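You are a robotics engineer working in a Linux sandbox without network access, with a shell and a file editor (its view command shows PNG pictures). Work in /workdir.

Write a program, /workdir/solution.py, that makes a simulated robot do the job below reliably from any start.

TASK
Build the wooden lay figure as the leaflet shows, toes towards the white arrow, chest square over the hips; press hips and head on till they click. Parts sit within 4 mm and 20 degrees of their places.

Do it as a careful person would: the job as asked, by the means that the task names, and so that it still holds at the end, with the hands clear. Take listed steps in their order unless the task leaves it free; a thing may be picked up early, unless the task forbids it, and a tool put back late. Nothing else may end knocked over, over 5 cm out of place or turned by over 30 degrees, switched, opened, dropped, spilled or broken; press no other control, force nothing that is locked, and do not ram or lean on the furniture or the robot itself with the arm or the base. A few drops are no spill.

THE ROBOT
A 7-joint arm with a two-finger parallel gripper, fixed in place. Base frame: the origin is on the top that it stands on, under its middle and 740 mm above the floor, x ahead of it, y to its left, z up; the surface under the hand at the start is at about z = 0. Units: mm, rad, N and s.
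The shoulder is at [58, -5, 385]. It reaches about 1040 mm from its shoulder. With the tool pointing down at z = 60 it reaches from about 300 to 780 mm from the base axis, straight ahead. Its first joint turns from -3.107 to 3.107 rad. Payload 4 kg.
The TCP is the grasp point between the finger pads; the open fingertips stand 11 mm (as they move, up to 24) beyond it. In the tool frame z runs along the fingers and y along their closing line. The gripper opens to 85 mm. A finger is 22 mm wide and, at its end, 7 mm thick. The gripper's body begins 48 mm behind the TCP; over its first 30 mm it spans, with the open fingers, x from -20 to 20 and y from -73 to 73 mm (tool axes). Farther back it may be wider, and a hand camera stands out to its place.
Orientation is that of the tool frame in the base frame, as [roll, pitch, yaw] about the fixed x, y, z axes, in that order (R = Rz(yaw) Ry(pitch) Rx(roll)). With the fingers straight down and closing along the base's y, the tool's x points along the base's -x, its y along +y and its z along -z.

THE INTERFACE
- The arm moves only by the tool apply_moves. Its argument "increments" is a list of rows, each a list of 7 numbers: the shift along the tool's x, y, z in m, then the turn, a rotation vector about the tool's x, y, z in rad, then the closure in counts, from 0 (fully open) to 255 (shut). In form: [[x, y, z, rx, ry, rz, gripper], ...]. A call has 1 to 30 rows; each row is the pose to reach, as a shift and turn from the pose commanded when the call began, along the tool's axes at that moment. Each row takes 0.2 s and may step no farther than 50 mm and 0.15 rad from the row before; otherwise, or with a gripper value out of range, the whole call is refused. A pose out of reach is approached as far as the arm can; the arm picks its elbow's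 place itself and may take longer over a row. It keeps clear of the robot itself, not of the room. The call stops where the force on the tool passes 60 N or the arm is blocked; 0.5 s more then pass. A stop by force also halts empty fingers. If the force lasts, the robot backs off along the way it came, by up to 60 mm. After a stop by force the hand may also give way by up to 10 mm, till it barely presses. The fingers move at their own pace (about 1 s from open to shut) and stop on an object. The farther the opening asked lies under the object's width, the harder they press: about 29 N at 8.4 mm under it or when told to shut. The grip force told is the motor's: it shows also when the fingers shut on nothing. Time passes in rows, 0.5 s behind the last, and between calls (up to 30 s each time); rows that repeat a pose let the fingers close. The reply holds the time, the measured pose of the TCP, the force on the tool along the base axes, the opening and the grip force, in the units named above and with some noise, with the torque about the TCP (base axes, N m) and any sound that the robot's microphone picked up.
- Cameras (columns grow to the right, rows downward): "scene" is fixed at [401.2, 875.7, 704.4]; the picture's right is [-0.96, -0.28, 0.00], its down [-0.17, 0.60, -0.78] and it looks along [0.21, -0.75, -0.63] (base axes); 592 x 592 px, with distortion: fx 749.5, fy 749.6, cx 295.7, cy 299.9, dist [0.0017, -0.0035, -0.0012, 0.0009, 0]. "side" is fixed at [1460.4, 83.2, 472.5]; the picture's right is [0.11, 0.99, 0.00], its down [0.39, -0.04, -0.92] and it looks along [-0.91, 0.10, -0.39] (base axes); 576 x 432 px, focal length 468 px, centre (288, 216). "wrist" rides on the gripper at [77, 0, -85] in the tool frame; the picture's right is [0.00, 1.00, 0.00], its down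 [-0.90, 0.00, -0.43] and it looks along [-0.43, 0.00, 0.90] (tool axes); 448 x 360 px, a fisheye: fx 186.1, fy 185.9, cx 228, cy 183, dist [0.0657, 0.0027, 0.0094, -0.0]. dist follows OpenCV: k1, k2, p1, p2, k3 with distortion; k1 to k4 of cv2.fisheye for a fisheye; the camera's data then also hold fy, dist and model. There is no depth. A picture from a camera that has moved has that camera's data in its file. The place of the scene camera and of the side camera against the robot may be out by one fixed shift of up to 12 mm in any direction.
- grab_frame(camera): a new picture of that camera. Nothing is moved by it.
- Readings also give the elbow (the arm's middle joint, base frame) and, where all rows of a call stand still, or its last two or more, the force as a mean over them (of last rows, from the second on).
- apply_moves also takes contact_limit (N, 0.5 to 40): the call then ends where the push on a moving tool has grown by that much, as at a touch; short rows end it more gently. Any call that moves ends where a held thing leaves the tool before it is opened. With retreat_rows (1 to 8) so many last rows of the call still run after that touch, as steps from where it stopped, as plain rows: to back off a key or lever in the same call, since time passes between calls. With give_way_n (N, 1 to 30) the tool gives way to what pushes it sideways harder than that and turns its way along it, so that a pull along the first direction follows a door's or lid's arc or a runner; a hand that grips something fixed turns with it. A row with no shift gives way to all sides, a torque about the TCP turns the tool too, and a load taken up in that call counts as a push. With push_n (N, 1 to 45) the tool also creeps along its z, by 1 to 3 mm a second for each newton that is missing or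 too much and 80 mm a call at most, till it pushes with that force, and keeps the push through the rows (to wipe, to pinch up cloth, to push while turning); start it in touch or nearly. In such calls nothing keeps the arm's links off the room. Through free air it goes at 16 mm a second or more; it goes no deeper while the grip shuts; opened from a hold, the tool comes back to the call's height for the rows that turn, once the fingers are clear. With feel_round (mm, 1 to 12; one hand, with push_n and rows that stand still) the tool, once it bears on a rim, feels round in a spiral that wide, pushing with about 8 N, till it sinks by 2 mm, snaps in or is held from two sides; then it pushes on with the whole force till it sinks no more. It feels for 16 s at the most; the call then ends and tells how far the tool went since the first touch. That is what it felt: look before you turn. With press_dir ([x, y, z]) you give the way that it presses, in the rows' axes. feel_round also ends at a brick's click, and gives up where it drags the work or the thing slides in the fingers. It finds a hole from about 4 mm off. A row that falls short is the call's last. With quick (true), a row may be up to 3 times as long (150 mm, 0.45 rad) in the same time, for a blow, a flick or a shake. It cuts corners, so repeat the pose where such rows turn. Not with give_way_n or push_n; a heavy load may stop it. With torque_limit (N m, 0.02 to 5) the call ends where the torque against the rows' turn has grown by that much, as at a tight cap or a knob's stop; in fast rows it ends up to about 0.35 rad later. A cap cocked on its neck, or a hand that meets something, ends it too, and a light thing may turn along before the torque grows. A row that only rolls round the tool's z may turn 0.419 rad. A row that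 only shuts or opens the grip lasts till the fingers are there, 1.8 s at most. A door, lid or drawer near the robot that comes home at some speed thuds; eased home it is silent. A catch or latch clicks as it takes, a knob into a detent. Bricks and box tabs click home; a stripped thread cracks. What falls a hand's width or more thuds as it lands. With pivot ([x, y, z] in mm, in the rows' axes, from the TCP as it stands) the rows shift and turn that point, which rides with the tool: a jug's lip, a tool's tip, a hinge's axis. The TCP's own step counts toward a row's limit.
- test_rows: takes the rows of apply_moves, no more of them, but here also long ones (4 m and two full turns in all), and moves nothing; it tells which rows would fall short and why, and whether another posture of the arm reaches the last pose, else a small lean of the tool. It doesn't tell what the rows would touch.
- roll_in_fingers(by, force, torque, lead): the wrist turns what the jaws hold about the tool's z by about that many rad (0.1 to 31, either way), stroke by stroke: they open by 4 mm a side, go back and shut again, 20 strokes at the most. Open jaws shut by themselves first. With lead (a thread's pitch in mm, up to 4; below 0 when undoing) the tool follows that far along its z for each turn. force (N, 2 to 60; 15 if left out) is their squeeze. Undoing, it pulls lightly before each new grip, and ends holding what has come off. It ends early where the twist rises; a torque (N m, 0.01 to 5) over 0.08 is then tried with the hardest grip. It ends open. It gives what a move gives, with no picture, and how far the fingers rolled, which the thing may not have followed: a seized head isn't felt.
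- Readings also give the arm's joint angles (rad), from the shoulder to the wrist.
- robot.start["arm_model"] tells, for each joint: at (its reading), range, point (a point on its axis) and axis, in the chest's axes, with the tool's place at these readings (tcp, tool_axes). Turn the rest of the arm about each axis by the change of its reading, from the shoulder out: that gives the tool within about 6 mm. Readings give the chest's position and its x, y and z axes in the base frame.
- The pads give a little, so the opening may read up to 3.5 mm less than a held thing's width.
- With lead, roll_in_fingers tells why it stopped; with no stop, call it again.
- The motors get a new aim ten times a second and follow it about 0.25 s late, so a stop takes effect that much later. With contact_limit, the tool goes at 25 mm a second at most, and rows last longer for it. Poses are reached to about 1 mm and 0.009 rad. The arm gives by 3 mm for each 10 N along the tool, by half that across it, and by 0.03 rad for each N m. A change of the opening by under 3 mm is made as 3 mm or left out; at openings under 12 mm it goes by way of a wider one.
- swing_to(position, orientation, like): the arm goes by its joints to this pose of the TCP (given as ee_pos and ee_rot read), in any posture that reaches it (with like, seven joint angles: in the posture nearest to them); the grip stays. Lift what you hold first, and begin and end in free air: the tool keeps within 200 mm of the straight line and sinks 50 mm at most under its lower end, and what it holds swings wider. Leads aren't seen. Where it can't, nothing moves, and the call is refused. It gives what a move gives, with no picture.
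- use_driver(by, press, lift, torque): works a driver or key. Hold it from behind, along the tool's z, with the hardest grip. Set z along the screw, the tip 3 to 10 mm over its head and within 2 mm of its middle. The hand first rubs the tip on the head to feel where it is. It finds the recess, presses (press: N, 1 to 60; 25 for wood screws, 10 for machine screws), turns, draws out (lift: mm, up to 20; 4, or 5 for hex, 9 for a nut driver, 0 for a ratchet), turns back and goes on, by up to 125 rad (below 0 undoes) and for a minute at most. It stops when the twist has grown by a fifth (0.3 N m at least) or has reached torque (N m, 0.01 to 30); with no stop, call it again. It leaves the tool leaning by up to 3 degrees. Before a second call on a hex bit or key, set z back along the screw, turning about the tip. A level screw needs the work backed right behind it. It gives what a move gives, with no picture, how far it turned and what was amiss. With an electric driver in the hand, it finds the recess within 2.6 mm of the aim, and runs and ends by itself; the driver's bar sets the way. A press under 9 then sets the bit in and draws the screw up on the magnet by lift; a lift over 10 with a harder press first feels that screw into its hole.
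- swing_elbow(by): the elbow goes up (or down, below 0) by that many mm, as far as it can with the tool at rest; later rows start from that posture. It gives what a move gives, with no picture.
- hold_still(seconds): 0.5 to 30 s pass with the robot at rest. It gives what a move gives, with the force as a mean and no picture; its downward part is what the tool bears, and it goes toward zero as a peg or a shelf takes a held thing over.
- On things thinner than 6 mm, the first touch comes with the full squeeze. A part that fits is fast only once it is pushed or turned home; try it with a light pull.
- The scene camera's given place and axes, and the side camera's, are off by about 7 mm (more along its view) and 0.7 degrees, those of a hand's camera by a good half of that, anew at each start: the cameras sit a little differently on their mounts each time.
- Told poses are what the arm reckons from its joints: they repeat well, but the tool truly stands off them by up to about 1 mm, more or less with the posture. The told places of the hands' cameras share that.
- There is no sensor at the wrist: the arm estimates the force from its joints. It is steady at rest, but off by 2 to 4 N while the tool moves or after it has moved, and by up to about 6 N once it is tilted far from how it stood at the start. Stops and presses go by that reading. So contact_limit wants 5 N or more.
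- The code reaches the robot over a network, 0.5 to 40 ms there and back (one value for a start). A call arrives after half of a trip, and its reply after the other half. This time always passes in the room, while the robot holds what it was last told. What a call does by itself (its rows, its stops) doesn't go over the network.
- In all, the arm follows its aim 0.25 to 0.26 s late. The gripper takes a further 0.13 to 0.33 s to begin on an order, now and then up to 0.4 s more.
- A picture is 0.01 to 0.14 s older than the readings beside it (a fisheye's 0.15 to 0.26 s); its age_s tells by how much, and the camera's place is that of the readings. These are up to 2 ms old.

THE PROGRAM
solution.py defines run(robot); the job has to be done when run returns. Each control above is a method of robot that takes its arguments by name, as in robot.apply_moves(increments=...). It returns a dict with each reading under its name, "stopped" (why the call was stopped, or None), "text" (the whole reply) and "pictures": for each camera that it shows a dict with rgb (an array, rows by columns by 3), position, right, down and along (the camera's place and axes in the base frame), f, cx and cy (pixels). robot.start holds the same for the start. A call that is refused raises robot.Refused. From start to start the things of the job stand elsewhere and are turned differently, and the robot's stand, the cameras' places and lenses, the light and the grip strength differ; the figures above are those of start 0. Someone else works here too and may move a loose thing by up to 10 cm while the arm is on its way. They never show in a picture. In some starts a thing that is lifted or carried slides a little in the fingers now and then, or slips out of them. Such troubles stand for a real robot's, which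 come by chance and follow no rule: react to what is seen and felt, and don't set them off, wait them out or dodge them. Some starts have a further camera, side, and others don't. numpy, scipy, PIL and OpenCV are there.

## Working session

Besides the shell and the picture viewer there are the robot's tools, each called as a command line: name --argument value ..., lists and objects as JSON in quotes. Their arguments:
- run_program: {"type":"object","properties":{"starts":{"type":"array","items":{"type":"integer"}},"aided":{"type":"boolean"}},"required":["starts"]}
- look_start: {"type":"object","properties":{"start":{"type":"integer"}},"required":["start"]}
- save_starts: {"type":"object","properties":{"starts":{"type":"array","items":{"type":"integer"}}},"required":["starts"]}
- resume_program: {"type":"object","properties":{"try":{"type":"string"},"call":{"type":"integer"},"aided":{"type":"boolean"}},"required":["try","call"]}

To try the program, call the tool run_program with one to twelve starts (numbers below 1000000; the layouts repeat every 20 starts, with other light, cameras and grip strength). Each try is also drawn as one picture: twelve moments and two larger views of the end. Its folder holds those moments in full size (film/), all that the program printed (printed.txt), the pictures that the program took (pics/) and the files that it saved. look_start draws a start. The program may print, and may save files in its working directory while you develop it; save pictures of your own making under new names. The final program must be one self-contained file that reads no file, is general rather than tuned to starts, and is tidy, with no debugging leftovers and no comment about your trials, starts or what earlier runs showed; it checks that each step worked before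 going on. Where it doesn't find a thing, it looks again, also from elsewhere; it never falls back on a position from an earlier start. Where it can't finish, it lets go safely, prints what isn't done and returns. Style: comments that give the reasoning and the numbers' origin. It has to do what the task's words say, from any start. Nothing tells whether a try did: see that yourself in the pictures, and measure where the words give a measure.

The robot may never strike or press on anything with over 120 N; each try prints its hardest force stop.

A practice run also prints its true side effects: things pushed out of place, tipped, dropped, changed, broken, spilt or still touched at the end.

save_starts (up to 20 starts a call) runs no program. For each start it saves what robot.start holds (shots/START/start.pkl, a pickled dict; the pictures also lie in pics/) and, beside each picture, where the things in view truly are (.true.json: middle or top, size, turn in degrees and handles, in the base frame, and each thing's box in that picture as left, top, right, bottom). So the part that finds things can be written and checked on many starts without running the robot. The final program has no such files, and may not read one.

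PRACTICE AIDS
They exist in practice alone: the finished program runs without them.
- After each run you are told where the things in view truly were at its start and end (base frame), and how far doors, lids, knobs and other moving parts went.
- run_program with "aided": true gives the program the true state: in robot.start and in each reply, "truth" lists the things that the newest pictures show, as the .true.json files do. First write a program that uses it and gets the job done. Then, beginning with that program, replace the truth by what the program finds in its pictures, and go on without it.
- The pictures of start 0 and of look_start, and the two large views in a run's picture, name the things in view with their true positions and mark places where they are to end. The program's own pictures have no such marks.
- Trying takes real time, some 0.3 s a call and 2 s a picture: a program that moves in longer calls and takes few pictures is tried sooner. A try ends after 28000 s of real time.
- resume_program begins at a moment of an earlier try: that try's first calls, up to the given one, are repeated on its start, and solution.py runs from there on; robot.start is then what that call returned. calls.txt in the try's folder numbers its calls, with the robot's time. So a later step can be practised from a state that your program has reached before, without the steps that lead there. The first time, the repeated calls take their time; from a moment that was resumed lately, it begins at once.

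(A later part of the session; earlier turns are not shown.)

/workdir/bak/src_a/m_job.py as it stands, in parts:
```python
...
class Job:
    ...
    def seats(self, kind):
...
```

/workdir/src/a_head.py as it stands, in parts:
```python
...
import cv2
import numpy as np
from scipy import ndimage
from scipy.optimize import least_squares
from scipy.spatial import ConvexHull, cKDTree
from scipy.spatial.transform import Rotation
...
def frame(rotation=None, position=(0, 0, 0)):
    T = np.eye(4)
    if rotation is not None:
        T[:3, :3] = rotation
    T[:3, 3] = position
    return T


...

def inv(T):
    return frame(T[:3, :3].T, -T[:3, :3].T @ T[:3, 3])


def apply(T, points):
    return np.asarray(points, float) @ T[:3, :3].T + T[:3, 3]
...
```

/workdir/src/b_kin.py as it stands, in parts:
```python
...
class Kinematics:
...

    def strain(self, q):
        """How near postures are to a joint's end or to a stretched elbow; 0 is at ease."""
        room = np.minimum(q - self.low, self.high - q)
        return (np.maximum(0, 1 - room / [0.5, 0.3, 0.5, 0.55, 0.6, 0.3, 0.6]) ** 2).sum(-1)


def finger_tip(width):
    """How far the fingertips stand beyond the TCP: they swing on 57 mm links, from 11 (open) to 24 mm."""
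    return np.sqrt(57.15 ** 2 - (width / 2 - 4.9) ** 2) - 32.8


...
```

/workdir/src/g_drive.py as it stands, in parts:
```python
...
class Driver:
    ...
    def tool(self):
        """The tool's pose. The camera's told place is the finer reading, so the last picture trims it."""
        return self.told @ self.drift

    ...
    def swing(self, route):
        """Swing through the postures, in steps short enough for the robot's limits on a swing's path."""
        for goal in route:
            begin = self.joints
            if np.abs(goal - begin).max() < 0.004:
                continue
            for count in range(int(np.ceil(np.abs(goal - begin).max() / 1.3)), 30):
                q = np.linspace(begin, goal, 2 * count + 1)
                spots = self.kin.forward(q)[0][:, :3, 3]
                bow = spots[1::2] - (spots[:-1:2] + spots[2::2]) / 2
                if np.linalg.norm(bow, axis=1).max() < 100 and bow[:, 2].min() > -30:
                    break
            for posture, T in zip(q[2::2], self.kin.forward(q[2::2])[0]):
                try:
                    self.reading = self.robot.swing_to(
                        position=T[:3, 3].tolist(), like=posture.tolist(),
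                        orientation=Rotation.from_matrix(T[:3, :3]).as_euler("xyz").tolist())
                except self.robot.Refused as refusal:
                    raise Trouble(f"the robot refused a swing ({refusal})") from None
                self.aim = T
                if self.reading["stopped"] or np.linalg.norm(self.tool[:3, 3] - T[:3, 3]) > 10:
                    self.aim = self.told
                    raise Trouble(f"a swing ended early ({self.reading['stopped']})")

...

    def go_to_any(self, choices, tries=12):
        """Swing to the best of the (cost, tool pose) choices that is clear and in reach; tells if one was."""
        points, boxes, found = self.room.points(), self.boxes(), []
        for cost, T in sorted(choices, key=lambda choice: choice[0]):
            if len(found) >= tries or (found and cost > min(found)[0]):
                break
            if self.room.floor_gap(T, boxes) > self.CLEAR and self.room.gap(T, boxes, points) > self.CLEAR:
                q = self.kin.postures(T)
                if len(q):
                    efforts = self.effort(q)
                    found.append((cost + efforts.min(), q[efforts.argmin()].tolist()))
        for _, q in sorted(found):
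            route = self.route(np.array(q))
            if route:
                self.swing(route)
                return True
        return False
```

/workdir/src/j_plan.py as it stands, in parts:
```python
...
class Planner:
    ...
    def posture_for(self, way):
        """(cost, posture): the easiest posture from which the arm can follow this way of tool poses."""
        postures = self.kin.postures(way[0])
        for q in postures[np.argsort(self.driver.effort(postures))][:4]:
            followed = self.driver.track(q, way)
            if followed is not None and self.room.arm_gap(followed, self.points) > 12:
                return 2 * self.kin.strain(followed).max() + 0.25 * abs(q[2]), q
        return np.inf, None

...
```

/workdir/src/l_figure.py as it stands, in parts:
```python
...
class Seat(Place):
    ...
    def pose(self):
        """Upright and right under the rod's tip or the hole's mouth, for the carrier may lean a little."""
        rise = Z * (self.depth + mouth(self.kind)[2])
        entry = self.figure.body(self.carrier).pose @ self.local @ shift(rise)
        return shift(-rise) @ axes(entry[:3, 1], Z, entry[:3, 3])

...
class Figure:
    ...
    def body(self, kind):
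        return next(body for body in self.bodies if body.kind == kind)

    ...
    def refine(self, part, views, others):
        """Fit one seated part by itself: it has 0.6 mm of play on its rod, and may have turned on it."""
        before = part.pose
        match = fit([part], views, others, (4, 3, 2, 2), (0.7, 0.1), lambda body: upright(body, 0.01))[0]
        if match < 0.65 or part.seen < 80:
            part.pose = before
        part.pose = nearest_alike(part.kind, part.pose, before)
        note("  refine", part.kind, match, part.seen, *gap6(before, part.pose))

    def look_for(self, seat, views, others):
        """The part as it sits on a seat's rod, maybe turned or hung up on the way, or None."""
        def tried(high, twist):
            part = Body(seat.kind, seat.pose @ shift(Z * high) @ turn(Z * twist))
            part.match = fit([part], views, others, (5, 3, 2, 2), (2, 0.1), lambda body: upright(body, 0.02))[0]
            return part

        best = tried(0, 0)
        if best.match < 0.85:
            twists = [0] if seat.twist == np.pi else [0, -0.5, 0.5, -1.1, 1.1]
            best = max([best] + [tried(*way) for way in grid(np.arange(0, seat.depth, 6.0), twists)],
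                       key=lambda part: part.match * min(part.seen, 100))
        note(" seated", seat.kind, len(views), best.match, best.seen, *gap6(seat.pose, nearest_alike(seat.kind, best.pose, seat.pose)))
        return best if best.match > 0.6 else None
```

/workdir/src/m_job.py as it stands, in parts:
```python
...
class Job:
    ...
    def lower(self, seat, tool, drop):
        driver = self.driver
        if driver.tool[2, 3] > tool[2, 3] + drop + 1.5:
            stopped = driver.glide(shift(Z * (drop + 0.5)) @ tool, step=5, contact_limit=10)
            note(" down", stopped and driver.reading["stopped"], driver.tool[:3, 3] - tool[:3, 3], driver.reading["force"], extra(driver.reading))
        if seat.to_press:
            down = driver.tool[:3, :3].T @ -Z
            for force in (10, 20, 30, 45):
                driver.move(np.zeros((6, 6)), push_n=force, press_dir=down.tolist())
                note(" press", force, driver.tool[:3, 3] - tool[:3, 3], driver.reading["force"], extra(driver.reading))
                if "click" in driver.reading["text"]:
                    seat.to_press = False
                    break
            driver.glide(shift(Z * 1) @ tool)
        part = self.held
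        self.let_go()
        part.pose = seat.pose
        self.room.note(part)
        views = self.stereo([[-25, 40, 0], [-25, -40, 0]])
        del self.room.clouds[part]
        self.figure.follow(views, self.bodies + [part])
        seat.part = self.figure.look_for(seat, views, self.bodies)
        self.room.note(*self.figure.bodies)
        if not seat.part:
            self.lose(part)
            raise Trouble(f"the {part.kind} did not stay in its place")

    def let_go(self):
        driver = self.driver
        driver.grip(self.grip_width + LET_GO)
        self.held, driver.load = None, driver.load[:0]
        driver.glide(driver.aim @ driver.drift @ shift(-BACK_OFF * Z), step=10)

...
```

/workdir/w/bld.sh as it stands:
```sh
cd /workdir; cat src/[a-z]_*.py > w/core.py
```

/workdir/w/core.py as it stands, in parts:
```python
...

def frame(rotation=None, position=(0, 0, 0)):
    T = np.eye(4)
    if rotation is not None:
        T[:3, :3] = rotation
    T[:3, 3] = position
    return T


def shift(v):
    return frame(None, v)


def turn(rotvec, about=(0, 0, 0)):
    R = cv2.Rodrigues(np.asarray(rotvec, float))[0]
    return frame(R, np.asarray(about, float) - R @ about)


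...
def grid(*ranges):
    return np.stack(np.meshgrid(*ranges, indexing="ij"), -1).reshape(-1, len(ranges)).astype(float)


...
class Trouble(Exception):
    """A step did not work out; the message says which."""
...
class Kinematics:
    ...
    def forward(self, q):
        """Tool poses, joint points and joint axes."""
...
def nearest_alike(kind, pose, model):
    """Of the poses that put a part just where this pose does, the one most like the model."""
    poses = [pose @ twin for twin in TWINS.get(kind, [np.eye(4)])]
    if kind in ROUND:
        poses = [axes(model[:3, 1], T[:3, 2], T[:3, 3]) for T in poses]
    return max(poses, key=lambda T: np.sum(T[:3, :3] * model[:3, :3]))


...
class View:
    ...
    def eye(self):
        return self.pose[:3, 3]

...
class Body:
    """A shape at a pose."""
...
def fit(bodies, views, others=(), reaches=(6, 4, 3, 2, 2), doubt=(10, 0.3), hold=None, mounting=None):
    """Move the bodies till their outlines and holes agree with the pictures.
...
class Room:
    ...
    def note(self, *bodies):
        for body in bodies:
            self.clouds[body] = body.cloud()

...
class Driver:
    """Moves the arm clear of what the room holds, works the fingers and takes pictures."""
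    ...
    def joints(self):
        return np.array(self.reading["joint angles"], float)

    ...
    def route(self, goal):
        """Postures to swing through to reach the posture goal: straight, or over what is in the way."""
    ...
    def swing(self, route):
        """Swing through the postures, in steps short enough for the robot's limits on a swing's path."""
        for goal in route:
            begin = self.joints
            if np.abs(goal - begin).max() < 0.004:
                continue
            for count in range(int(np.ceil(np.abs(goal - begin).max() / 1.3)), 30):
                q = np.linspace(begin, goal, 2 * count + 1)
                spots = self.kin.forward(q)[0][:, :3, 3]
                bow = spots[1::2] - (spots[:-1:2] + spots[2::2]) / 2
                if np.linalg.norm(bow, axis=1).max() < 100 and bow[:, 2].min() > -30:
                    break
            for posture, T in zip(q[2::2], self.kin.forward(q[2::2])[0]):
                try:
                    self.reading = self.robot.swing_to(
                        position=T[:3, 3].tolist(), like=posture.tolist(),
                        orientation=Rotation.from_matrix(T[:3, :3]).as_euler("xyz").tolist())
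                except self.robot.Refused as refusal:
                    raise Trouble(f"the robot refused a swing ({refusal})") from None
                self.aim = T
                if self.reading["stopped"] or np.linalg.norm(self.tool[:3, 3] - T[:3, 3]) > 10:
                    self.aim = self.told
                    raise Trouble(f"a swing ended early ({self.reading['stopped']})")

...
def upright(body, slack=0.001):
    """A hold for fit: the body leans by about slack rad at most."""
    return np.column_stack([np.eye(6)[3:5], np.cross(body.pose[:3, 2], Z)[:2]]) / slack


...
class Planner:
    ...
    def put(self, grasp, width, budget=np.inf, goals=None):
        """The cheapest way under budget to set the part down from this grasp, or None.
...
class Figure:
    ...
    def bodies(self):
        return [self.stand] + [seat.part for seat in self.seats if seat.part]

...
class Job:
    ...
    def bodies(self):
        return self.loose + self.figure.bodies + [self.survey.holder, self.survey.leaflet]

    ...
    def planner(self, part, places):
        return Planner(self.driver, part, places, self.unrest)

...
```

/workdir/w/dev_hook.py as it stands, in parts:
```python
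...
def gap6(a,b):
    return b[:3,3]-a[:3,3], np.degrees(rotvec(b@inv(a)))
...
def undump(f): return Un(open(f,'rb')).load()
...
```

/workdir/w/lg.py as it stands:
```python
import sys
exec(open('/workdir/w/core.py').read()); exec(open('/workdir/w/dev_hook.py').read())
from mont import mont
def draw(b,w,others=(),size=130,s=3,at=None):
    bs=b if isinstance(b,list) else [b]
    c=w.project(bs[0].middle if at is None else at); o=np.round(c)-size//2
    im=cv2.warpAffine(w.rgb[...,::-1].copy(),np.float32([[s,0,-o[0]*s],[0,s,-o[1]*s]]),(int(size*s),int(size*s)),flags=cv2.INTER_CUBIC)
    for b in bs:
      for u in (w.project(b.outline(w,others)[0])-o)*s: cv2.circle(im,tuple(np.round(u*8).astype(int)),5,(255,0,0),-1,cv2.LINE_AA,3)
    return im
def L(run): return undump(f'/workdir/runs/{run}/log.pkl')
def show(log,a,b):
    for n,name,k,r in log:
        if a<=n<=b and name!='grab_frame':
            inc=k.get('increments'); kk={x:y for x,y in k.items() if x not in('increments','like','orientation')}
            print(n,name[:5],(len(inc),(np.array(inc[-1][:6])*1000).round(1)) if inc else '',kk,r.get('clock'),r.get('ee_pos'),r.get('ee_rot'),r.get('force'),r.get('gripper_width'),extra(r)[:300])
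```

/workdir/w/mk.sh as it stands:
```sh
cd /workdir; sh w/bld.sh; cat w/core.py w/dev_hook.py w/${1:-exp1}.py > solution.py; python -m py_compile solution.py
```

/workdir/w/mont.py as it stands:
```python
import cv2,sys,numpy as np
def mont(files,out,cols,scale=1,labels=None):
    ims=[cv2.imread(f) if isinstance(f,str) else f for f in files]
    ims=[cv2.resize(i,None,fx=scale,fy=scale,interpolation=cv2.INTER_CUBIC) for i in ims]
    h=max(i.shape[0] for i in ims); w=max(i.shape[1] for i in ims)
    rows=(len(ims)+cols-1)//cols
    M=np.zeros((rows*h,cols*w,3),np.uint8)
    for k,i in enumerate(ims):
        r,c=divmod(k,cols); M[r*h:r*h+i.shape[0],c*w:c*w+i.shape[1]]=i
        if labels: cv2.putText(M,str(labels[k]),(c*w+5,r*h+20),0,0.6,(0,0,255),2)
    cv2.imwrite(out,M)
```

```bash
cd /workdir; python - <<'E'
s=open('src/a_head.py').read()
s=s.replace('''def inv(T):
    return frame(T[:3, :3].T, -T[:3, :3].T @ T[:3, 3])


''','')
s=s.replace("import numpy as np\n","import numpy as np\nfrom numpy.linalg import inv\n").replace("from scipy.optimize import least_squares\n","")
open('src/a_head.py','w').write(s)
E
grep -c least_squares src/*.py | grep -v :0; grep -v found runs/009_start39/notes.txt; echo; grep -v found runs/009_start30/notes.txt; ls runs/009_start30 runs/009_start39
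```

```text
60 PLAN shin Seat c0.3(0.1 0.2) L22,22 d0 o30-18
74 take shin 3 0.98 [-0.08  0.07  0.3 ] [ 0.05 -0.4   0.09]
76  at False [-0.18  0.16 -0.56] [-0.05 -0.04 -0.03]
78  width 18.0 18.2 22.6 [-0.18  0.16 -0.26] [ 0.   -0.15 -0.03]
81  hold 1.0 56.0 [0.01 0.1  0.2 ] [-0.26  0.02 -0.05] 18.0
92  hold 0.98 56.0 [ 0.28 -0.1   0.13] [-0.01  0.29 -0.08] 18.0
92  follow 3 0.85 265.0 [-0.23  0.29  0.78] [-0.01  0.01  0.03]
93  entry [ 0.05  0.25 -0.12] [-0.02 -0.    0.13] [0.8, 2.0, 0.2]
96  in False [  0.12  -0.17 120.94] [1.7, 3.2, 0.6] 
97  down False [-0.08  0.13  0.54] [2.1, 1.9, 1.1] 
108  follow 3 0.89 494.0 [ 0.26 -0.07 -0.57] [ 0.    0.01 -0.06]
108  seated shin 3 0.91 185.0 [-0.42 -0.48  2.56] [ 0.05 -0.36  1.34]
108 MEND shin [0.64 2.56 0.02]
108 PLAN c0.3(0.2 0.2) L37,37 d0 o30-18
117  follow 1 0.73 258.0 [-0.36 -0.2  -0.34] [ 0.   -0.01  0.31]
117   refine shin 0.98 102.0 [ 0.64 -0.65 -1.78] [-0.25  0.21  0.69]
119  at False [-0.33  0.33 -0.18] [ 0.04 -0.22  0.06]
121  width 17.6 18.2 21.6 [-0.33  0.33 -0.08] [ 0.04 -0.22  0.06]
127  follow 1 0.8 156.0 [-0.11 -0.18 -0.08] [ 0.02 -0.02  0.05]
127  seated shin 1 0.98 102.0 [-0.01  0.37 -0.18] [-0.24 -0.24  1.62]
127 PLAN shin Seat c0.3(0.1 0.2) L29,29 d0 o30-18
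143 take shin 3 0.97 [-0.29  0.66  0.29] [0.39 0.38 0.72]
145  at False [-0.54  0.22 -0.2 ] [ 0.16  0.06 -0.27]
147  width 17.6 18.2 21.5 [-0.33 -0.08  0.4 ] [ 0.14 -0.05  0.02]
150  hold 0.98 43.0 [ 0.5   0.28 -0.18] [-0.74  0.49 -0.3 ] 17.6
163  hold 1.0 42.0 [ 0.08  0.59 -0.06] [-0.51  0.05  0.2 ] 17.6
163  follow 3 0.99 310.0 [ 1.   -0.24  0.52] [-0.02  0.02 -0.18]
164  entry [-0.24  0.57 -0.27] [0.26 0.07 0.01] [-0.2, 1.4, -0.1]
167  in False [ -0.2   -0.37 121.28] [0.7, 1.1, 0.8] 
168  down False [-0.2   0.03 -0.02] [-0.2, 0.0, -1.3] 
179  follow 3 0.91 668.0 [ 0.08 -0.   -0.05] [ 0.05  0.01 -0.39]
179  seated shin 3 0.94 167.0 [-0.68  0.7   1.16] [ 0.82  0.25 -1.19]
179 PLAN thigh Seat c0.0(0.0 0.0) L0,0 d0 o34-22
195 take thigh 3 1.0 [ 0.16 -0.03  0.13] [ 0.14 -0.27  0.  ]
197  at False [-0.25  0.44 -0.7 ] [-0.26  0.02 -0.04]
199  width 22.0 22.0 28.7 [0.05 0.14 0.59] [-0.15  0.02 -0.04]
202  hold 0.97 61.0 [0.36 0.14 0.25] [-0.48 -0.14 -0.  ] 22.0
213  hold 0.93 61.0 [-0.07 -0.38  0.04] [ 0.09 -0.    0.  ] 22.0
213  follow 3 0.93 548.0 [-0.27  0.28 -0.53] [-0.04  0.   -0.16]
214  entry [-0.11  0.11 -0.61] [-0.01 -0.3  -0.05] [0.1, 1.2, -0.4]
217  in False [-0.3   0.23 58.88] [1.0, 0.5, 0.4] 
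218  down False [-0.4   0.43  0.68] [1.0, 2.1, -0.8] 
229  follow 3 0.16 582.0 [ 0.05 -1.04 -5.79] [0.84 0.16 0.06]

61 PLAN shin Place c2.3(0.6 0.0) L5,1 d0 o30-18
75 take shin 3 0.98 [-0.02  0.41 -0.89] [3.37 1.25 0.19]
77  at False [-0.47  0.22 -0.34] [-0.08  0.12 -0.05]
79  width 18.4 18.2 32.3 [-0.87  0.02  0.66] [-0.08  0.12 -0.05]
82  hold 0.96 56.0 [ 0.23 -0.49  0.94] [0.44 0.58 0.52] 18.4
87  hold 0.97 56.0 [-0.15 -0.12  0.22] [0.23 0.01 0.17] 18.4
88  parked False [-0.49  0.28 -0.3 ] [-0.3  -0.08 -0.17]
90 PLAN shin Seat c1.5(1.1 0.5) L58,30 d0 o30-18
105 take shin 3 0.99 [-0.53 -0.31 -2.46] [-1.49 -1.01  0.17]
107  at False [-0.55 -0.18 -0.15] [0.28 0.04 0.03]
109  width 18.0 18.2 35.4 [-0.55 -0.28 -0.05] [0.26 0.06 0.02]
112  hold 1.0 85.0 [0.23 0.13 0.  ] [-0.19  0.39  0.6 ] 18.0
117  hold 1.0 87.0 [ 0.22  0.21 -0.09] [0.13 0.51 0.63] 18.0
120  hold 0.99 87.0 [ 0.11  0.   -0.07] [0.31 0.42 0.54] 18.0
123  hold 0.99 88.0 [ 0.12  0.01 -0.1 ] [0.26 0.44 0.49] 18.0
126  hold 1.0 85.0 [ 0.03 -0.04  0.01] [0.27 0.26 0.33] 18.0
129  hold 1.0 85.0 [ 0.05 -0.01 -0.04] [0.17 0.22 0.21] 18.0
runs/009_start30:
calls.txt
ck115.pkl
ck118.pkl
ck121.pkl
ck124.pkl
ck127.pkl
ck61.pkl
ck90.pkl
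film
film.png
log.pkl
notes.txt
pics
printed.txt
solution.py

runs/009_start39:
calls.txt
ck108.pkl
ck127.pkl
ck179.pkl
ck60.pkl
film
film.png
log.pkl
notes.txt
pics
printed.txt
solution.py
```

```bash
cd /workdir; grep TROUBLE runs/009_start30/notes.txt | head -2; cd w; sh bld.sh; cat > t1.py <<'E'
from lg import *
D=L('009_start39'); V={v.n:v for v in D['views']}; j=undump('../runs/009_start39/ck108.pkl')
ims=[draw(j.figure.bodies,V[n],(),200,2.2,j.figure.bodies[1].middle) for n in sorted(V) if 98<n<=108]
j=undump('../runs/009_start39/ck127.pkl')
for n in (81,92,96): 
    n=max(k for k in V if k<=n); ims.append(draw(V[n].carried+[j.figure.stand],V[n],(),200,2.2))
mont(ims,'a.png',3)
E
python t1.py
```

```text
115 TROUBLE the robot refused a swing (it found no way there; nothing moved)
118 TROUBLE the robot refused a swing (it found no way there; nothing moved)
```

View /workdir/w/a.png

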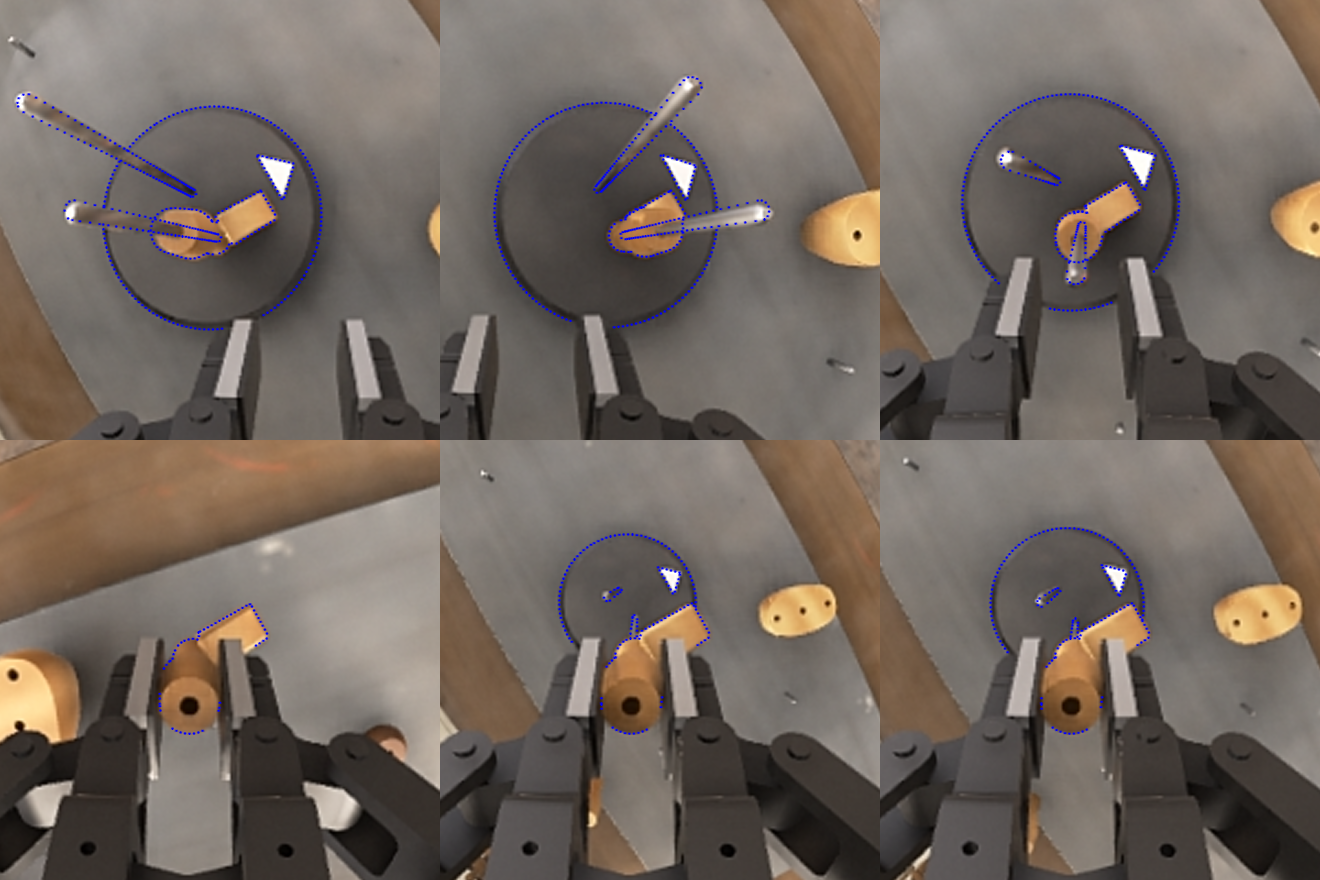

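```bash
cd /workdir/w; cat > t1.py <<'E'
from lg import *
D=L('009_start30'); show(D['log'],110,118)
for n,name,k,r in D['log']:
    if 110<=n<=115 and name=='swing_to': print(n,np.array(k['like']),r['joint angles'])
j=undump('../runs/009_start30/ck115.pkl'); d=j.driver
vac=j.figure.seats[:2]; put=j.planner(j.held,vac).put(inv(j.in_hand),18); print(d.joints,put.posture); r=d.route(put.posture); print(np.array(r))
class Rb:
    Refused=KeyError
    def swing_to(s,**k): print(np.array(k['position']),np.array(k['like'])); return dict(d.reading,**{'ee_pos':k['position'],'ee_rot':k['orientation'],'joint angles':k['like'],'stopped':None})
d.robot=Rb(); d.swing(r)
E
python t1.py; tail -22 ../runs/009_start30/calls.txt | head -9
```

```text
110 apply (5, array([ 33.4,   0.1, -22.1,  -0. ,  -0. ,   0. ])) {} 170.4 [495.2, 76.3, 73.7] [3.135, -0.991, 2.103] [-0.2, 2.2, 0.9] 18.0 
111 hold_  {'seconds': 0.5} 171.4 [495.2, 76.4, 73.3] [3.134, -0.993, 2.103] [-0.3, 2.2, 0.8] 18.0 
113 swing  {'position': [494.69215304195905, 76.32779093363462, 132.965997999071]} 172.6 [494.3, 76.6, 132.6] [3.136, -0.993, 2.103] [0.5, 2.2, 1.1] 18.0 
114 swing  {'position': [804.1420626752927, 211.09638691892826, 130.2106852468035]} 175.6 [804.7, 211.6, 130.3] [2.396, -0.311, 2.231] [0.8, -2.3, -0.8] 18.0 
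116 hold_  {'seconds': 0.5} 176.7 [804.2, 210.6, 129.9] [2.389, -0.311, 2.232] [-1.1, -1.7, -0.5] 18.0 
113 [-0.23  1.17  0.05  1.3   2.47 -1.53 -0.43] [-0.227, 1.171, 0.058, 1.299, 2.464, -1.532, -0.426]
114 [ 0.06  1.16  0.04  1.14  1.92 -0.7  -0.16] [0.073, 1.157, 0.063, 1.133, 1.916, -0.71, -0.168]
[ 0.07  1.16  0.06  1.13  1.92 -0.71 -0.17] [0.93 1.11 0.   0.65 0.31 1.81 0.65]
[[0.93 1.11 0.   0.65 0.31 1.81 0.65]]
[896.96 277.55 247.11] [0.5  1.13 0.03 0.89 1.11 0.55 0.24]
[466.25 395.48 242.69] [0.93 1.11 0.   0.65 0.31 1.81 0.65]
103 162.2 s apply_moves
104 163.2 s hold_still
105 163.2 s grab_frame
106 164.2 s apply_moves
107 166.6 s apply_moves
108 167.9 s apply_moves
109 168.9 s hold_still
110 170.4 s apply_moves
111 171.4 s hold_still
```

```bash
cd /workdir/w; cat > exp2.py <<'E'
def run(robot):
    d=Driver(robot); a=d.joints; b=np.array([0.93,1.11,0.,0.65,0.31,1.81,0.65])
    for f in (.5,.6,.4,.3,.2,.28,.36,.44,.5,.56,.65,.8,1):
        q=a+f*(b-a); T=d.kin.forward(q)[0][0]
        try:
            r=robot.swing_to(position=T[:3,3].tolist(),like=q.tolist(),orientation=Rotation.from_matrix(T[:3,:3]).as_euler('xyz').tolist())
            print(f,T[:3,3].round(),q,np.array(r['joint angles'])-q)
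        except robot.Refused as e: print(f,T[:3,3].round(),q,e)
E
sh mk.sh exp2
```

```text
(no output)
```

resume_program --try "009_start30" --call 114 --aided true

```text
start 30: the program ran to its end; ended at 191 s after 13 calls; force stops 0; side effects: figure shin0 is still touched; picture: runs/010_start30/film.png
truly, at the start (base frame, mm): figure shin middle [661.0, 198.0, 9.0], turned -178.0 degrees; figure thigh middle [532.0, 176.0, 37.0], turned -12.0 degrees; figure shin middle [493.0, 507.0, 40.0], turned 121.0 degrees; figure thigh middle [632.0, 515.0, 28.0], turned -31.0 degrees; figure waist ball middle [582.0, 66.0, 17.0], turned -133.0 degrees; figure chest middle [566.0, 315.0, 34.0], turned -111.0 degrees; figure arm middle [381.0, 578.0, 15.0], turned 102.0 degrees; figure arm middle [465.0, 716.0, 6.0], turned -85.0 degrees; figure hips middle [386.0, 200.0, 19.0], turned 144.0 degrees; figure head middle [501.0, 665.0, 21.0], turned -161.0 degrees; figure stand middle [465.0, 370.0, 80.0], turned 90.0 degrees; lay figure board middle [485.0, 370.0, 55.0], turned 90.0 degrees; lay figure leaflet middle [168.0, 370.0, 133.0], turned 78.0 degrees
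truly, at the end (base frame, mm): figure shin middle [478.0, 380.0, 223.0], turned 90.0 degrees; figure thigh middle [532.0, 176.0, 37.0], turned -12.0 degrees; figure shin middle [493.0, 507.0, 40.0], turned 121.0 degrees; figure thigh middle [632.0, 515.0, 28.0], turned -31.0 degrees; figure waist ball middle [582.0, 66.0, 17.0], turned -133.0 degrees; figure chest middle [566.0, 315.0, 34.0], turned -111.0 degrees; figure arm middle [381.0, 578.0, 15.0], turned 102.0 degrees; figure arm middle [465.0, 716.0, 6.0], turned -85.0 degrees; figure hips middle [386.0, 200.0, 19.0], turned 144.0 degrees; figure head middle [501.0, 665.0, 21.0], turned -161.0 degrees; figure stand middle [465.0, 370.0, 80.0], turned 90.0 degrees; lay figure board middle [485.0, 370.0, 55.0], turned 90.0 degrees; lay figure leaflet middle [168.0, 370.0, 133.0], turned 78.0 degrees
0.5 [897. 277. 249.] [0.5  1.13 0.03 0.89 1.11 0.55 0.24] it found no way there; nothing moved
0.6 [845. 292. 243.] [0.59 1.13 0.03 0.84 0.95 0.8  0.32] it found no way there; nothing moved
0.4 [927. 268. 244.] [0.42 1.14 0.04 0.94 1.27 0.3  0.16] it found no way there; nothing moved
0.3 [932. 261. 227.] [0.33 1.14 0.04 0.99 1.43 0.05 0.08] it found no way there; nothing moved
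0.2 [913. 251. 198.] [ 0.24  1.15  0.05  1.04  1.59 -0.21 -0.  ] [ 0.01 -0.    0.02 -0.    0.   -0.01 -0.02]
0.28 [931. 259. 222.] [ 0.31  1.14  0.05  1.    1.47 -0.    0.06] [-0.01 -0.   -0.03 -0.    0.02  0.01  0.  ]
0.36 [932. 265. 239.] [0.38 1.14 0.04 0.96 1.34 0.2  0.13] [ 0.   -0.    0.    0.    0.01 -0.   -0.01]
0.44 [918. 271. 248.] [0.45 1.14 0.04 0.92 1.21 0.4  0.19] [-0.   -0.   -0.   -0.   -0.01  0.    0.01]
0.5 [897. 277. 249.] [0.5  1.13 0.03 0.89 1.11 0.55 0.24] [-0.01  0.   -0.03 -0.    0.02  0.01  0.  ]
0.56 [869. 285. 246.] [0.55 1.13 0.03 0.86 1.02 0.7  0.29] [-0.01  0.   -0.02 -0.01  0.02  0.01  0.  ]
0.65 [812. 302. 238.] [0.63 1.13 0.02 0.82 0.87 0.93 0.36] [-0.   -0.   -0.01 -0.    0.01  0.   -0.  ]
0.8 [682. 341. 224.] [0.76 1.12 0.01 0.75 0.63 1.31 0.49] [ 0.   -0.    0.01  0.01 -0.01 -0.01  0.  ]
1 [467. 395. 245.] [0.93 1.11 0.   0.65 0.31 1.81 0.65] [-0.    0.   -0.01 -0.    0.01  0.   -0.  ]
```

```bash
cd /workdir/src; python - <<'E'
s=open('g_drive.py').read()
i=s.index('            for posture, T in zip(q[2::2]'); j=s.index('    def go_to_any')
s=s[:i]+'''            for posture in q[2::2]:
                self.swing_to(posture)

    def swing_to(self, posture):
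        """One swing; where the robot refuses it, the same way in halves."""
        T = self.kin.forward(posture)[0][0]
        try:
            self.reading = self.robot.swing_to(position=T[:3, 3].tolist(), like=posture.tolist(),
                                               orientation=Rotation.from_matrix(T[:3, :3]).as_euler("xyz").tolist())
        except self.robot.Refused as refusal:
            if np.abs(posture - self.joints).max() < 0.15:
                raise Trouble(f"the robot refused a swing ({refusal})") from None
            self.swing_to((self.joints + posture) / 2)
            self.swing_to(posture)
        self.aim = T
        if self.reading["stopped"] or np.linalg.norm(self.tool[:3, 3] - T[:3, 3]) > 10:
            self.aim = self.told
            raise Trouble(f"a swing ended early ({self.reading['stopped']})")

    def effort(self, q):
        """What speaks against postures: the way there, and their strain."""
        return 0.3 * np.abs(q - self.joints) @ [1.5, 1.5, 0.7, 1, 0.6, 0.8, 0.4] + self.kin.strain(q)

'''+s[j:]
open('g_drive.py','w').write(s)
s=open('b_kin.py').read()
i=s.index('    def strain'); j=s.index('def finger_tip')
s=s[:i]+'''    def strain(self, q):
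        """How awkward postures are: near a joint's end, the elbow stretched or leaning, the wrist folded backwards."""
        room = np.minimum(q - self.low, self.high - q)
        ends = (np.maximum(0, 1 - room / [0.5, 0.3, 0.5, 0.55, 0.6, 0.3, 0.6]) ** 2).sum(-1)
        return 2 * ends + 0.25 * np.abs(q[..., 2]) + 0.4 * np.abs(q[..., 4]) * (q[..., 5] < 0)


'''+s[j:]
open('b_kin.py','w').write(s)
s=open('j_plan.py').read()
s=s.replace("return 2 * self.kin.strain(followed).max() + 0.25 * abs(q[2]), q","return self.kin.strain(followed).max(), q")
s=s.replace("postures[np.argsort(self.driver.effort(postures))][:4]","postures[np.argsort(self.driver.effort(postures) + 2 * self.kin.strain(postures))][:4]")
open('j_plan.py','w').write(s)
s=open('l_figure.py').read()
i=s.index('    def look_for')
s=s[:i]+'''    def look_for(self, seat, high, views, others):
        """The part that was let go this high over a seat, which may have turned or hung up there; or None."""
        def tried(high, twist):
            part = Body(seat.kind, seat.pose @ shift(Z * high) @ turn(Z * twist))
            part.match = fit([part], views, others, (5, 3, 2, 2), (1.0, 0.1), threaded(part.pose))[0]
            return part

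        best = tried(0, 0)
        if best.match < 0.85 or high > 2.5:
            twists = [0] if seat.twist == np.pi or best.match > 0.85 else [0, -0.4, 0.4, -0.9, 0.9]
            ways = [tried(*way) for way in grid(np.linspace(0, high, int(high / 3) + 1), twists)]
            note("  ways", np.array([w.match for w in ways]))
            best = max(ways, key=lambda part: (part.match - 0.005 * part.pose[2, 3] + 0.005 * seat.pose[2, 3]) * min(part.seen, 100))
        note(" seated", seat.kind, len(views), best.match, best.seen, *gap6(seat.pose, nearest_alike(seat.kind, best.pose, seat.pose)))
        return best if best.match > 0.6 else None


def threaded(pose):
    """A hold for fit: the part stays upright at this pose's height, which pictures from above tell badly."""
    return lambda body: np.vstack([upright(body, 0.005), 10 * np.append(np.eye(6)[2], pose[2, 3] - body.pose[2, 3])])


'''
s=s.replace("(0.7, 0.1), lambda body: upright(body, 0.01))[0]","(0.7, 0.1), threaded(before))[0]")
open('l_figure.py','w').write(s)
s=open('m_job.py').read()
s=s.replace('''        part = self.held
        self.let_go()
''','''        part, high = self.held, max(0, driver.tool[2, 3] - tool[2, 3])
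        self.let_go()
''').replace("look_for(seat, views","look_for(seat, high, views")
open('m_job.py','w').write(s)
E
cd ../w; sh mk.sh
```

```text
(no output)
```

run_program --starts '[39,30]' --aided true

```text
start 39: the program ran to its end; ended at 391 s after 294 calls; force stops 0; side effects: figure hips is still touched; picture: runs/011_start39/film.png
truly, at the start (base frame, mm): figure shin middle [753.0, 72.0, 40.0], turned 57.0 degrees; figure thigh middle [698.0, -60.0, 37.0], turned 28.0 degrees; figure shin middle [566.0, -73.0, 40.0], turned -68.0 degrees; figure thigh middle [604.0, 293.0, 28.0], turned 104.0 degrees; figure waist ball middle [739.0, -37.0, 17.0], turned 124.0 degrees; figure chest middle [689.0, 126.0, 34.0], turned -150.0 degrees; figure arm middle [476.0, 374.0, 15.0], turned 15.0 degrees; figure arm middle [543.0, 370.0, 6.0], turned -142.0 degrees; figure hips middle [735.0, -195.0, 14.0], turned -130.0 degrees; figure head middle [391.0, 368.0, 21.0], turned 41.0 degrees; figure stand middle [562.0, 96.0, 80.0], turned 135.0 degrees; lay figure board middle [576.0, 110.0, 55.0], turned 135.0 degrees; lay figure leaflet middle [382.0, -139.0, 133.0], turned 142.0 degrees
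truly, at the end (base frame, mm): figure shin middle [579.0, 94.0, 56.0], turned 134.0 degrees; figure thigh middle [572.0, 87.0, 115.0], turned -169.0 degrees; figure shin middle [561.0, 112.0, 56.0], turned 135.0 degrees; figure thigh middle [554.0, 105.0, 115.0], turned -114.0 degrees; figure waist ball middle [739.0, -37.0, 17.0], turned 124.0 degrees; figure chest middle [689.0, 126.0, 34.0], turned -150.0 degrees; figure arm middle [476.0, 374.0, 15.0], turned 15.0 degrees; figure arm middle [543.0, 370.0, 6.0], turned -142.0 degrees; figure hips middle [735.0, -196.0, 53.0], turned -130.0 degrees; figure head middle [391.0, 368.0, 21.0], turned 41.0 degrees; yellow t-shirt middle [789.0, -344.0, 32.0], its own corners (two of the hem, then the upper outer ends) [[718.0, -294.0, 2.0], [786.0, -335.0, 1.0], [753.0, -447.0, 1.0], [801.0, -251.0, 1.0]], the middle of its top edge [833.0, -427.0, 2.0], 21% lying open; figure stand middle [562.0, 96.0, 80.0], turned 135.0 degrees; lay figure leaflet middle [382.0, -139.0, 133.0], turned 142.0 degrees; lay figure board middle [576.0, 110.0, 55.0], turned 135.0 degrees
424 393

start 30: the program ran to its end; ended at 871 s after 618 calls; force stops 0; side effects: none; picture: runs/011_start30/film.png
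truly, at the start (base frame, mm): figure shin middle [661.0, 198.0, 9.0], turned -178.0 degrees; figure thigh middle [532.0, 176.0, 37.0], turned -12.0 degrees; figure shin middle [493.0, 507.0, 40.0], turned 121.0 degrees; figure thigh middle [632.0, 515.0, 28.0], turned -31.0 degrees; figure waist ball middle [582.0, 66.0, 17.0], turned -133.0 degrees; figure chest middle [566.0, 315.0, 34.0], turned -111.0 degrees; figure arm middle [381.0, 578.0, 15.0], turned 102.0 degrees; figure arm middle [465.0, 716.0, 6.0], turned -85.0 degrees; figure hips middle [386.0, 200.0, 19.0], turned 144.0 degrees; figure head middle [501.0, 665.0, 21.0], turned -161.0 degrees; figure stand middle [465.0, 370.0, 80.0], turned 90.0 degrees; lay figure board middle [485.0, 370.0, 55.0], turned 90.0 degrees; lay figure leaflet middle [168.0, 370.0, 133.0], turned 78.0 degrees
truly, at the end (base frame, mm): figure shin middle [497.0, 376.0, 56.0], turned 144.0 degrees; figure thigh middle [491.0, 368.0, 115.0], turned 152.0 degrees; figure shin middle [475.0, 392.0, 56.0], turned 151.0 degrees; figure thigh middle [470.0, 383.0, 115.0], turned -99.0 degrees; figure waist ball middle [589.0, 64.0, 17.0], turned -134.0 degrees; figure chest middle [566.0, 315.0, 34.0], turned -111.0 degrees; figure arm middle [381.0, 578.0, 15.0], turned 102.0 degrees; figure arm middle [465.0, 716.0, 6.0], turned -85.0 degrees; figure hips middle [480.0, 375.0, 194.0], turned 148.0 degrees; figure head middle [500.0, 666.0, 22.0], turned -167.0 degrees; figure stand middle [480.0, 375.0, 80.0], turned 147.0 degrees; lay figure board middle [485.0, 370.0, 55.0], turned 90.0 degrees; lay figure leaflet middle [168.0, 370.0, 133.0], turned 78.0 degrees
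897 830
```

```bash
cd /workdir; awk '$1>240' runs/011_start39/notes.txt | cut -c1-200 | head -24; echo; awk '$1>130' runs/011_start30/notes.txt | grep -v "hold\| at \|entry\|width" | cut -c1-260 | head -90
```

```text
246  hold 0.91 59.0 [ 0.08  0.66 -0.07] [-0.35  0.11 -0.01] 22.0
246  follow 3 0.96 565.0 [ 0.43 -0.22  0.68] [ 0.02  0.03 -0.11]
247  entry [ 0.06  0.06 -0.46] [-0.02 -0.01  0.08] [-0.8, 2.4, -0.1]
250  in False [-0.41 -0.19 59.1 ] [-0.1, 1.5, 0.8] 
251  down False [-0.21 -0.19  0.7 ] [1.3, 0.7, 1.0] 
262  follow 3 0.92 647.0 [-0.13 -0.12 -0.26] [ 0.04 -0.01 -0.12]
262  seated thigh 3 0.92 132.0 [-0.32  0.41  0.01] [-0.07  0.1   0.  ]
262 PLAN hips Seat c2.5(1.3 1.2) L37,60 d0 o60-52
277 take hips 3 0.91 [-0.33 -0.14 -1.45] [ 1.15  4.66 -0.47]
279  at False [-0.4   0.17 -0.9 ] [ 0.06  0.05 -0.13]
281  width 51.9 52.2 28.4 [-0.3   0.37  0.7 ] [ 0.07 -0.1  -0.01]
284  hold 0.93 85.0 [-0.83  0.55  0.91] [-0.29 -0.77  0.57] 51.9
284 TROUBLE there is no clear way for the arm
286  hold 0.94 92.0 [-0.21  0.07  0.28] [ 0.07 -0.04  0.12] 51.9
286 TROUBLE there is no clear way for the arm
288  hold 0.93 84.0 [-0.01 -0.09 -0.02] [ 0.07  0.19 -0.06] 51.9
288 TROUBLE there is no clear way for the arm
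290  hold 0.93 84.0 [-0.05 -0.04  0.06] [ 0.06  0.04 -0.01] 51.9
290 TROUBLE there is no clear way for the arm
292  hold 0.93 84.0 [ 0.01 -0.03 -0.05] [0.06 0.18 0.  ] 51.9
292 TROUBLE there is no clear way for the arm
294  hold 0.93 84.0 [-0.05  0.02  0.08] [ 0.01 -0.    0.06] 51.9
294 TROUBLE there is no clear way for the arm

141 take shin 3 1.0 [-0.66  0.12 -1.05] [-2.39  4.04 -0.1 ]
149 TROUBLE a swing ended early (the held thing left the tool; the commanded pose is now the measured one)
151 LOST shin
151 TROUBLE the shin slipped out of the fingers
199   roll ball 2 0.33 53.0
199 LOST ball
199 found ball 0.98 [589.29  62.19  17.63] [-0.04  0.03  1.  ]
199 found shin 0.97 [544.98  54.42  19.13] [-1.   -0.05  0.03]
199 PLAN shin Seat c1.7(1.5 0.2) L43,45 d0 o26-18
214 take shin 3 0.96 [0.23 1.84 0.18] [-1.42 -4.71  0.11]
214 TROUBLE the shin does not lie as was thought
214 PLAN shin Seat c1.8(1.2 0.6) L20,67 d0 o26-18
228 take shin 3 0.99 [0.16 0.   0.17] [-0.46 -2.61  0.  ]
247  follow 3 0.76 177.0 [-1.75  1.37  0.23] [0.02 0.05 0.7 ]
251  in False [ -0.58   0.19 121.24] [-0.6, -0.5, 1.4] 
252  down False [-0.08  0.09  0.74] [-1.2, 0.0, -0.9] 
263  follow 3 0.73 416.0 [ 0.24  0.04 -0.08] [-0.   -0.03  0.02]
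263  seated shin 3 0.91 248.0 [-0.14 -1.02 -0.03] [-0.03  0.03 -2.6 ]
263 PLAN shin Seat c0.8(0.4 0.4) L22,22 d0 o30-18
281 take shin 3 0.99 [-0.18  0.18  1.02] [-0.42 -0.55 -0.6 ]
281   roll arm 3 0.72 25.0
298  follow 3 0.98 382.0 [ 1.8  -1.61  1.32] [-0.02 -0.01 -0.18]
302  in False [ -0.2    0.4  121.33] [0.0, 1.1, -2.4] 
303  down False [-0.2   0.5   0.63] [-0.2, 0.6, -1.1] 
314  follow 3 0.97 679.0 [-0.24  0.63 -0.72] [-0.05 -0.02 -0.56]
314  seated shin 3 0.97 177.0 [0.01 0.02 0.01] [-0.07 -0.13  1.26]
314 PLAN thigh Seat c0.0(0.0 0.0) L0,0 d0 o34-22
333 take thigh 3 1.0 [-0.41  0.15 -0.  ] [-0.18  0.21  0.  ]
353  follow 3 0.96 553.0 [-0.17 -1.11 -0.2 ] [0.06 0.02 0.18]
357  in False [ 0.11 -0.02 59.35] [0.3, -0.3, 0.5] 
358  down False [0.21 0.58 0.45] [1.1, 0.7, 0.6] 
369  follow 3 0.94 579.0 [-0.07  0.62 -0.83] [-0.    0.    0.12]
369  seated thigh 3 0.99 117.0 [ 0.03 -0.12  0.04] [-0.06  0.   -0.  ]
369 PLAN thigh Seat c0.3(0.2 0.1) L22,22 d0 o34-22
387 take thigh 3 0.92 [-1.17  0.95  0.94] [-0.28  0.64  0.01]
406  follow 3 0.97 482.0 [ 0.71 -0.57  1.52] [0.01 0.02 0.01]
410  in False [-0.27  0.36 58.61] [0.2, 1.1, -0.5] 
411  down False [-0.07  0.56  0.51] [-0.9, 1.6, 0.0] 
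422  follow 3 0.98 652.0 [ 0.17  0.01 -0.44] [-0.04 -0.03 -0.34]
422  seated thigh 3 0.98 112.0 [-0.39  0.93  0.02] [ 0.01 -0.09 -0.  ]
422 PLAN hips Seat c1.1(0.8 0.3) L45,52 d0 o64-52
438 take hips 3 0.97 [0.07 0.49 0.62] [ 0.01  3.97 -0.78]
458  follow 3 0.96 1039.0 [0.89 2.74 0.07] [0.22 0.02 0.24]
462  in stopped in row 6: the force on the tool changed by as much as was asked; the commanded pose now lies on the row's line, as far along as the tool got [ 0.31 -0.32  7.47] [0.7, -1.7, 1.4] stopped in row 6: the force on the tool changed by as much as was 
463  feel [-0.39  3.58  0.27] the tool went since the first touch: [-0.8, 3.6, -7.1] | heard: snap | stopped in row 3: it sank and bears again, or is held from two sides; the commanded pose is now the measured one
464  press 10 [-0.    0.1   0.18] [0.2, -5.3, 8.3] 
465  press 20 [0.1  0.2  0.08] [-3.2, -7.6, 18.5] 
466  press 30 [ 0.7   0.1  -2.91] [-5.4, -8.6, 28.1] 
467  press 45 [  0.9    0.7  -35.12] [0.5, -4.8, -5.2] stopped in row 6: the held thing left the tool; the commanded pose is now the measured one
479  follow 3 0.19 972.0 [-0.39 -0.04  0.66] [-0.18 -0.01  0.1 ]
479  follow 3 0.91 1035.0 [-1.32  7.69  0.22] [-0.07 -0.   -0.41]
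479   ways [0.36]
479  seated hips 3 0.36 194.0 [ 0.49 -1.36  0.02] [-0.05 -0.04  1.55]
479 LOST hips
479 TROUBLE the hips did not stay in its place
531 found hips 0.88 [286.76 284.33  11.06] [-0.04 -0.99 -0.15]
531 PLAN hips Place c3.3(1.4 0.4) L9,11 d0 o40-28
546 take hips 3 0.94 [ 0.12  0.57 -0.6 ] [-0.82  3.    0.68]
546   roll arm 2 0.62 65.0
557  parked True [-0.07 -0.23  1.05] [-0.1   0.38 -0.12]
559 PLAN hips Seat c1.2(1.0 0.2) L53,45 d0 o64-52
576 take hips 3 0.89 [ 0.43 -0.03 -0.63] [1.9  1.39 0.04]
597  follow 3 0.94 1095.0 [ 0.06 -0.59 -0.3 ] [ 0.01 -0.02  0.01]
601  in stopped in row 6: the force on the tool changed by as much as was asked; the commanded pose now lies on the row's line, as far along as the tool got [0.23 0.09 8.25] [1.6, -1.3, 0.8] stopped in row 6: the force on the tool changed by as much as was ask
602  feel [-1.87  2.24  0.87] the tool went since the first touch: [-2.0, 2.2, -7.3] | heard: snap | stopped in row 3: it sank and bears again, or is held from two sides; the commanded pose is now the measured one
603  press 10 [-0.    0.    0.87] [-0.3, -4.1, 10.1] 
604  press 20 [0.1  0.2  0.78] [-2.9, -6.2, 18.8] 
605  press 30 [ 0.79  0.49 -2.41] [-3.6, -5.5, 26.8] 
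606  press 45 [ -0.2    0.5  -33.12] [-2.2, -1.1, -6.6] stopped in row 6: the held thing left the tool; the commanded pose is now the measured one
618  follow 3 0.17 831.0 [0.76 0.83 1.44] [-0.13  0.01  0.01]
618  follow 3 0.49 759.0 [16.1  -1.81 -0.19] [ -0.13   0.02 -10.02]
618   ways [0.23 0.25 0.19]
618  seated hips 3 0.25 172.0 [-0.11  0.29  3.57] [ 0.03 -0.01  0.27]
618 LOST hips
618 TROUBLE the hips did not stay in its place
```

```bash
cd /workdir; awk '$1>430 && $1<463' runs/011_start30/notes.txt | cut -c1-150; cd w; cat > t1.py <<'E'
from lg import *
D=L('011_start30'); V={v.n:v for v in D['views']}; j=undump('../runs/011_start30/ck422.pkl')
ims=[]
ns=[n for n in sorted(V) if 430<n<=462]; print(ns)
h=[b for b in j.loose if b.kind=='hips']
for n in ns[1:3]: ims.append(draw(h,V[n],(),200,2.2,h[0].middle))
for n in [ns[3]]+ns[-3:]: ims.append(draw(V[n].carried+j.figure.bodies,V[n],j.figure.bodies,200,2.2,V[n].carried[0].pose[:3,3]))
mont(ims,'a.png',3)
show(D['log'],459,468)
E
python t1.py
```

```text
438 take hips 3 0.97 [0.07 0.49 0.62] [ 0.01  3.97 -0.78]
440  at False [ 0.88 -0.27 -0.49] [-0.1   0.05 -0.15]
442  width 51.6 52.2 38.9 [ 1.08 -0.17 -0.29] [-0.1   0.05 -0.15]
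445  hold 0.99 85.0 [-0.04 -0.27 -0.48] [ 0.39  0.03 -0.31] 51.6
458  hold 0.91 81.0 [-0.72 -0.35  0.33] [ 0.23 -0.27  0.14] 51.6
458  follow 3 0.96 1039.0 [0.89 2.74 0.07] [0.22 0.02 0.24]
459  entry [-0.29  0.13 -0.86] [-0.11  0.07 -0.21] [-0.2, -2.0, -0.6]
462  in stopped in row 6: the force on the tool changed by as much as was asked; the commanded pose now lies on the row's line, as far along as the to
[432, 435, 438, 445, 452, 455, 458, 461]
459 apply (3, array([ 28.7,   2.4,  23.4, -17.4,   4.2,   1.7])) {} 633.4 [460.0, 370.0, 168.2] [3.122, 0.908, 3.117] [-0.2, -2.0, -0.6] 51.6 
460 hold_  {'seconds': 0.5} 634.4 [460.1, 369.8, 168.5] [3.12, 0.908, 3.117] [-0.1, -2.1, -0.6] 51.6 
462 apply (8, array([ 5.7,  0.1,  4.2, -1.1, -1.5,  0.1])) {'contact_limit': 5} 636.3 [460.4, 369.8, 166.5] [3.12, 0.908, 3.117] [0.7, -1.7, 1.4] 51.6 stopped in row 6: the force on the tool changed by as much as was asked; the commanded pose now lies on the row's line, as far along as the tool got
463 apply (3, array([0., 0., 0., 0., 0., 0.])) {'push_n': 8, 'feel_round': 3, 'press_dir': [0.7879320952842485, -0.010106132530273258, 0.6156792016190369]} 643.3 [459.7, 373.7, 159.3] [3.117, 0.909, 3.112] [2.6, -3.7, -0.4] 51.6 the tool went since the first touch: [-0.8, 3.6, -7.1] | heard: snap | stopped in row 3: it sank and bears again, or is held from two sides; the commanded pose is now the measured one
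464 apply (6, array([0., 0., 0., 0., 0., 0.])) {'push_n': 10, 'press_dir': [0.7885516262531401, -0.011932727342707354, 0.6148527813645253]} 645.0 [459.7, 373.8, 159.2] [3.117, 0.915, 3.108] [0.2, -5.3, 8.3] 51.6 
465 apply (6, array([0., 0., 0., 0., 0., 0.])) {'push_n': 20, 'press_dir': [0.7885516262531401, -0.011932727342707354, 0.6148527813645253]} 646.7 [459.8, 373.9, 159.1] [3.114, 0.924, 3.105] [-3.2, -7.6, 18.5] 51.6 
466 apply (6, array([0., 0., 0., 0., 0., 0.])) {'push_n': 30, 'press_dir': [0.7885516262531401, -0.011932727342707354, 0.6148527813645253]} 648.5 [460.4, 373.8, 156.1] [3.109, 0.932, 3.101] [-5.4, -8.6, 28.1] 51.6 
467 apply (6, array([0., 0., 0., 0., 0., 0.])) {'push_n': 45, 'press_dir': [0.7885516262531401, -0.011932727342707354, 0.6148527813645253]} 650.3 [460.6, 374.4, 123.9] [3.112, 0.923, 3.11] [0.5, -4.8, -5.2] 46.0 stopped in row 6: the held thing left the tool; the commanded pose is now the measured one
468 apply (2, array([-28.3,  -0.2, -22.5,  -0.7,  12.4,  -4.5])) {} 652.0 [460.8, 374.1, 159.5] [3.112, 0.915, 3.11] [1.2, -2.0, -7.1] 46.4 
```

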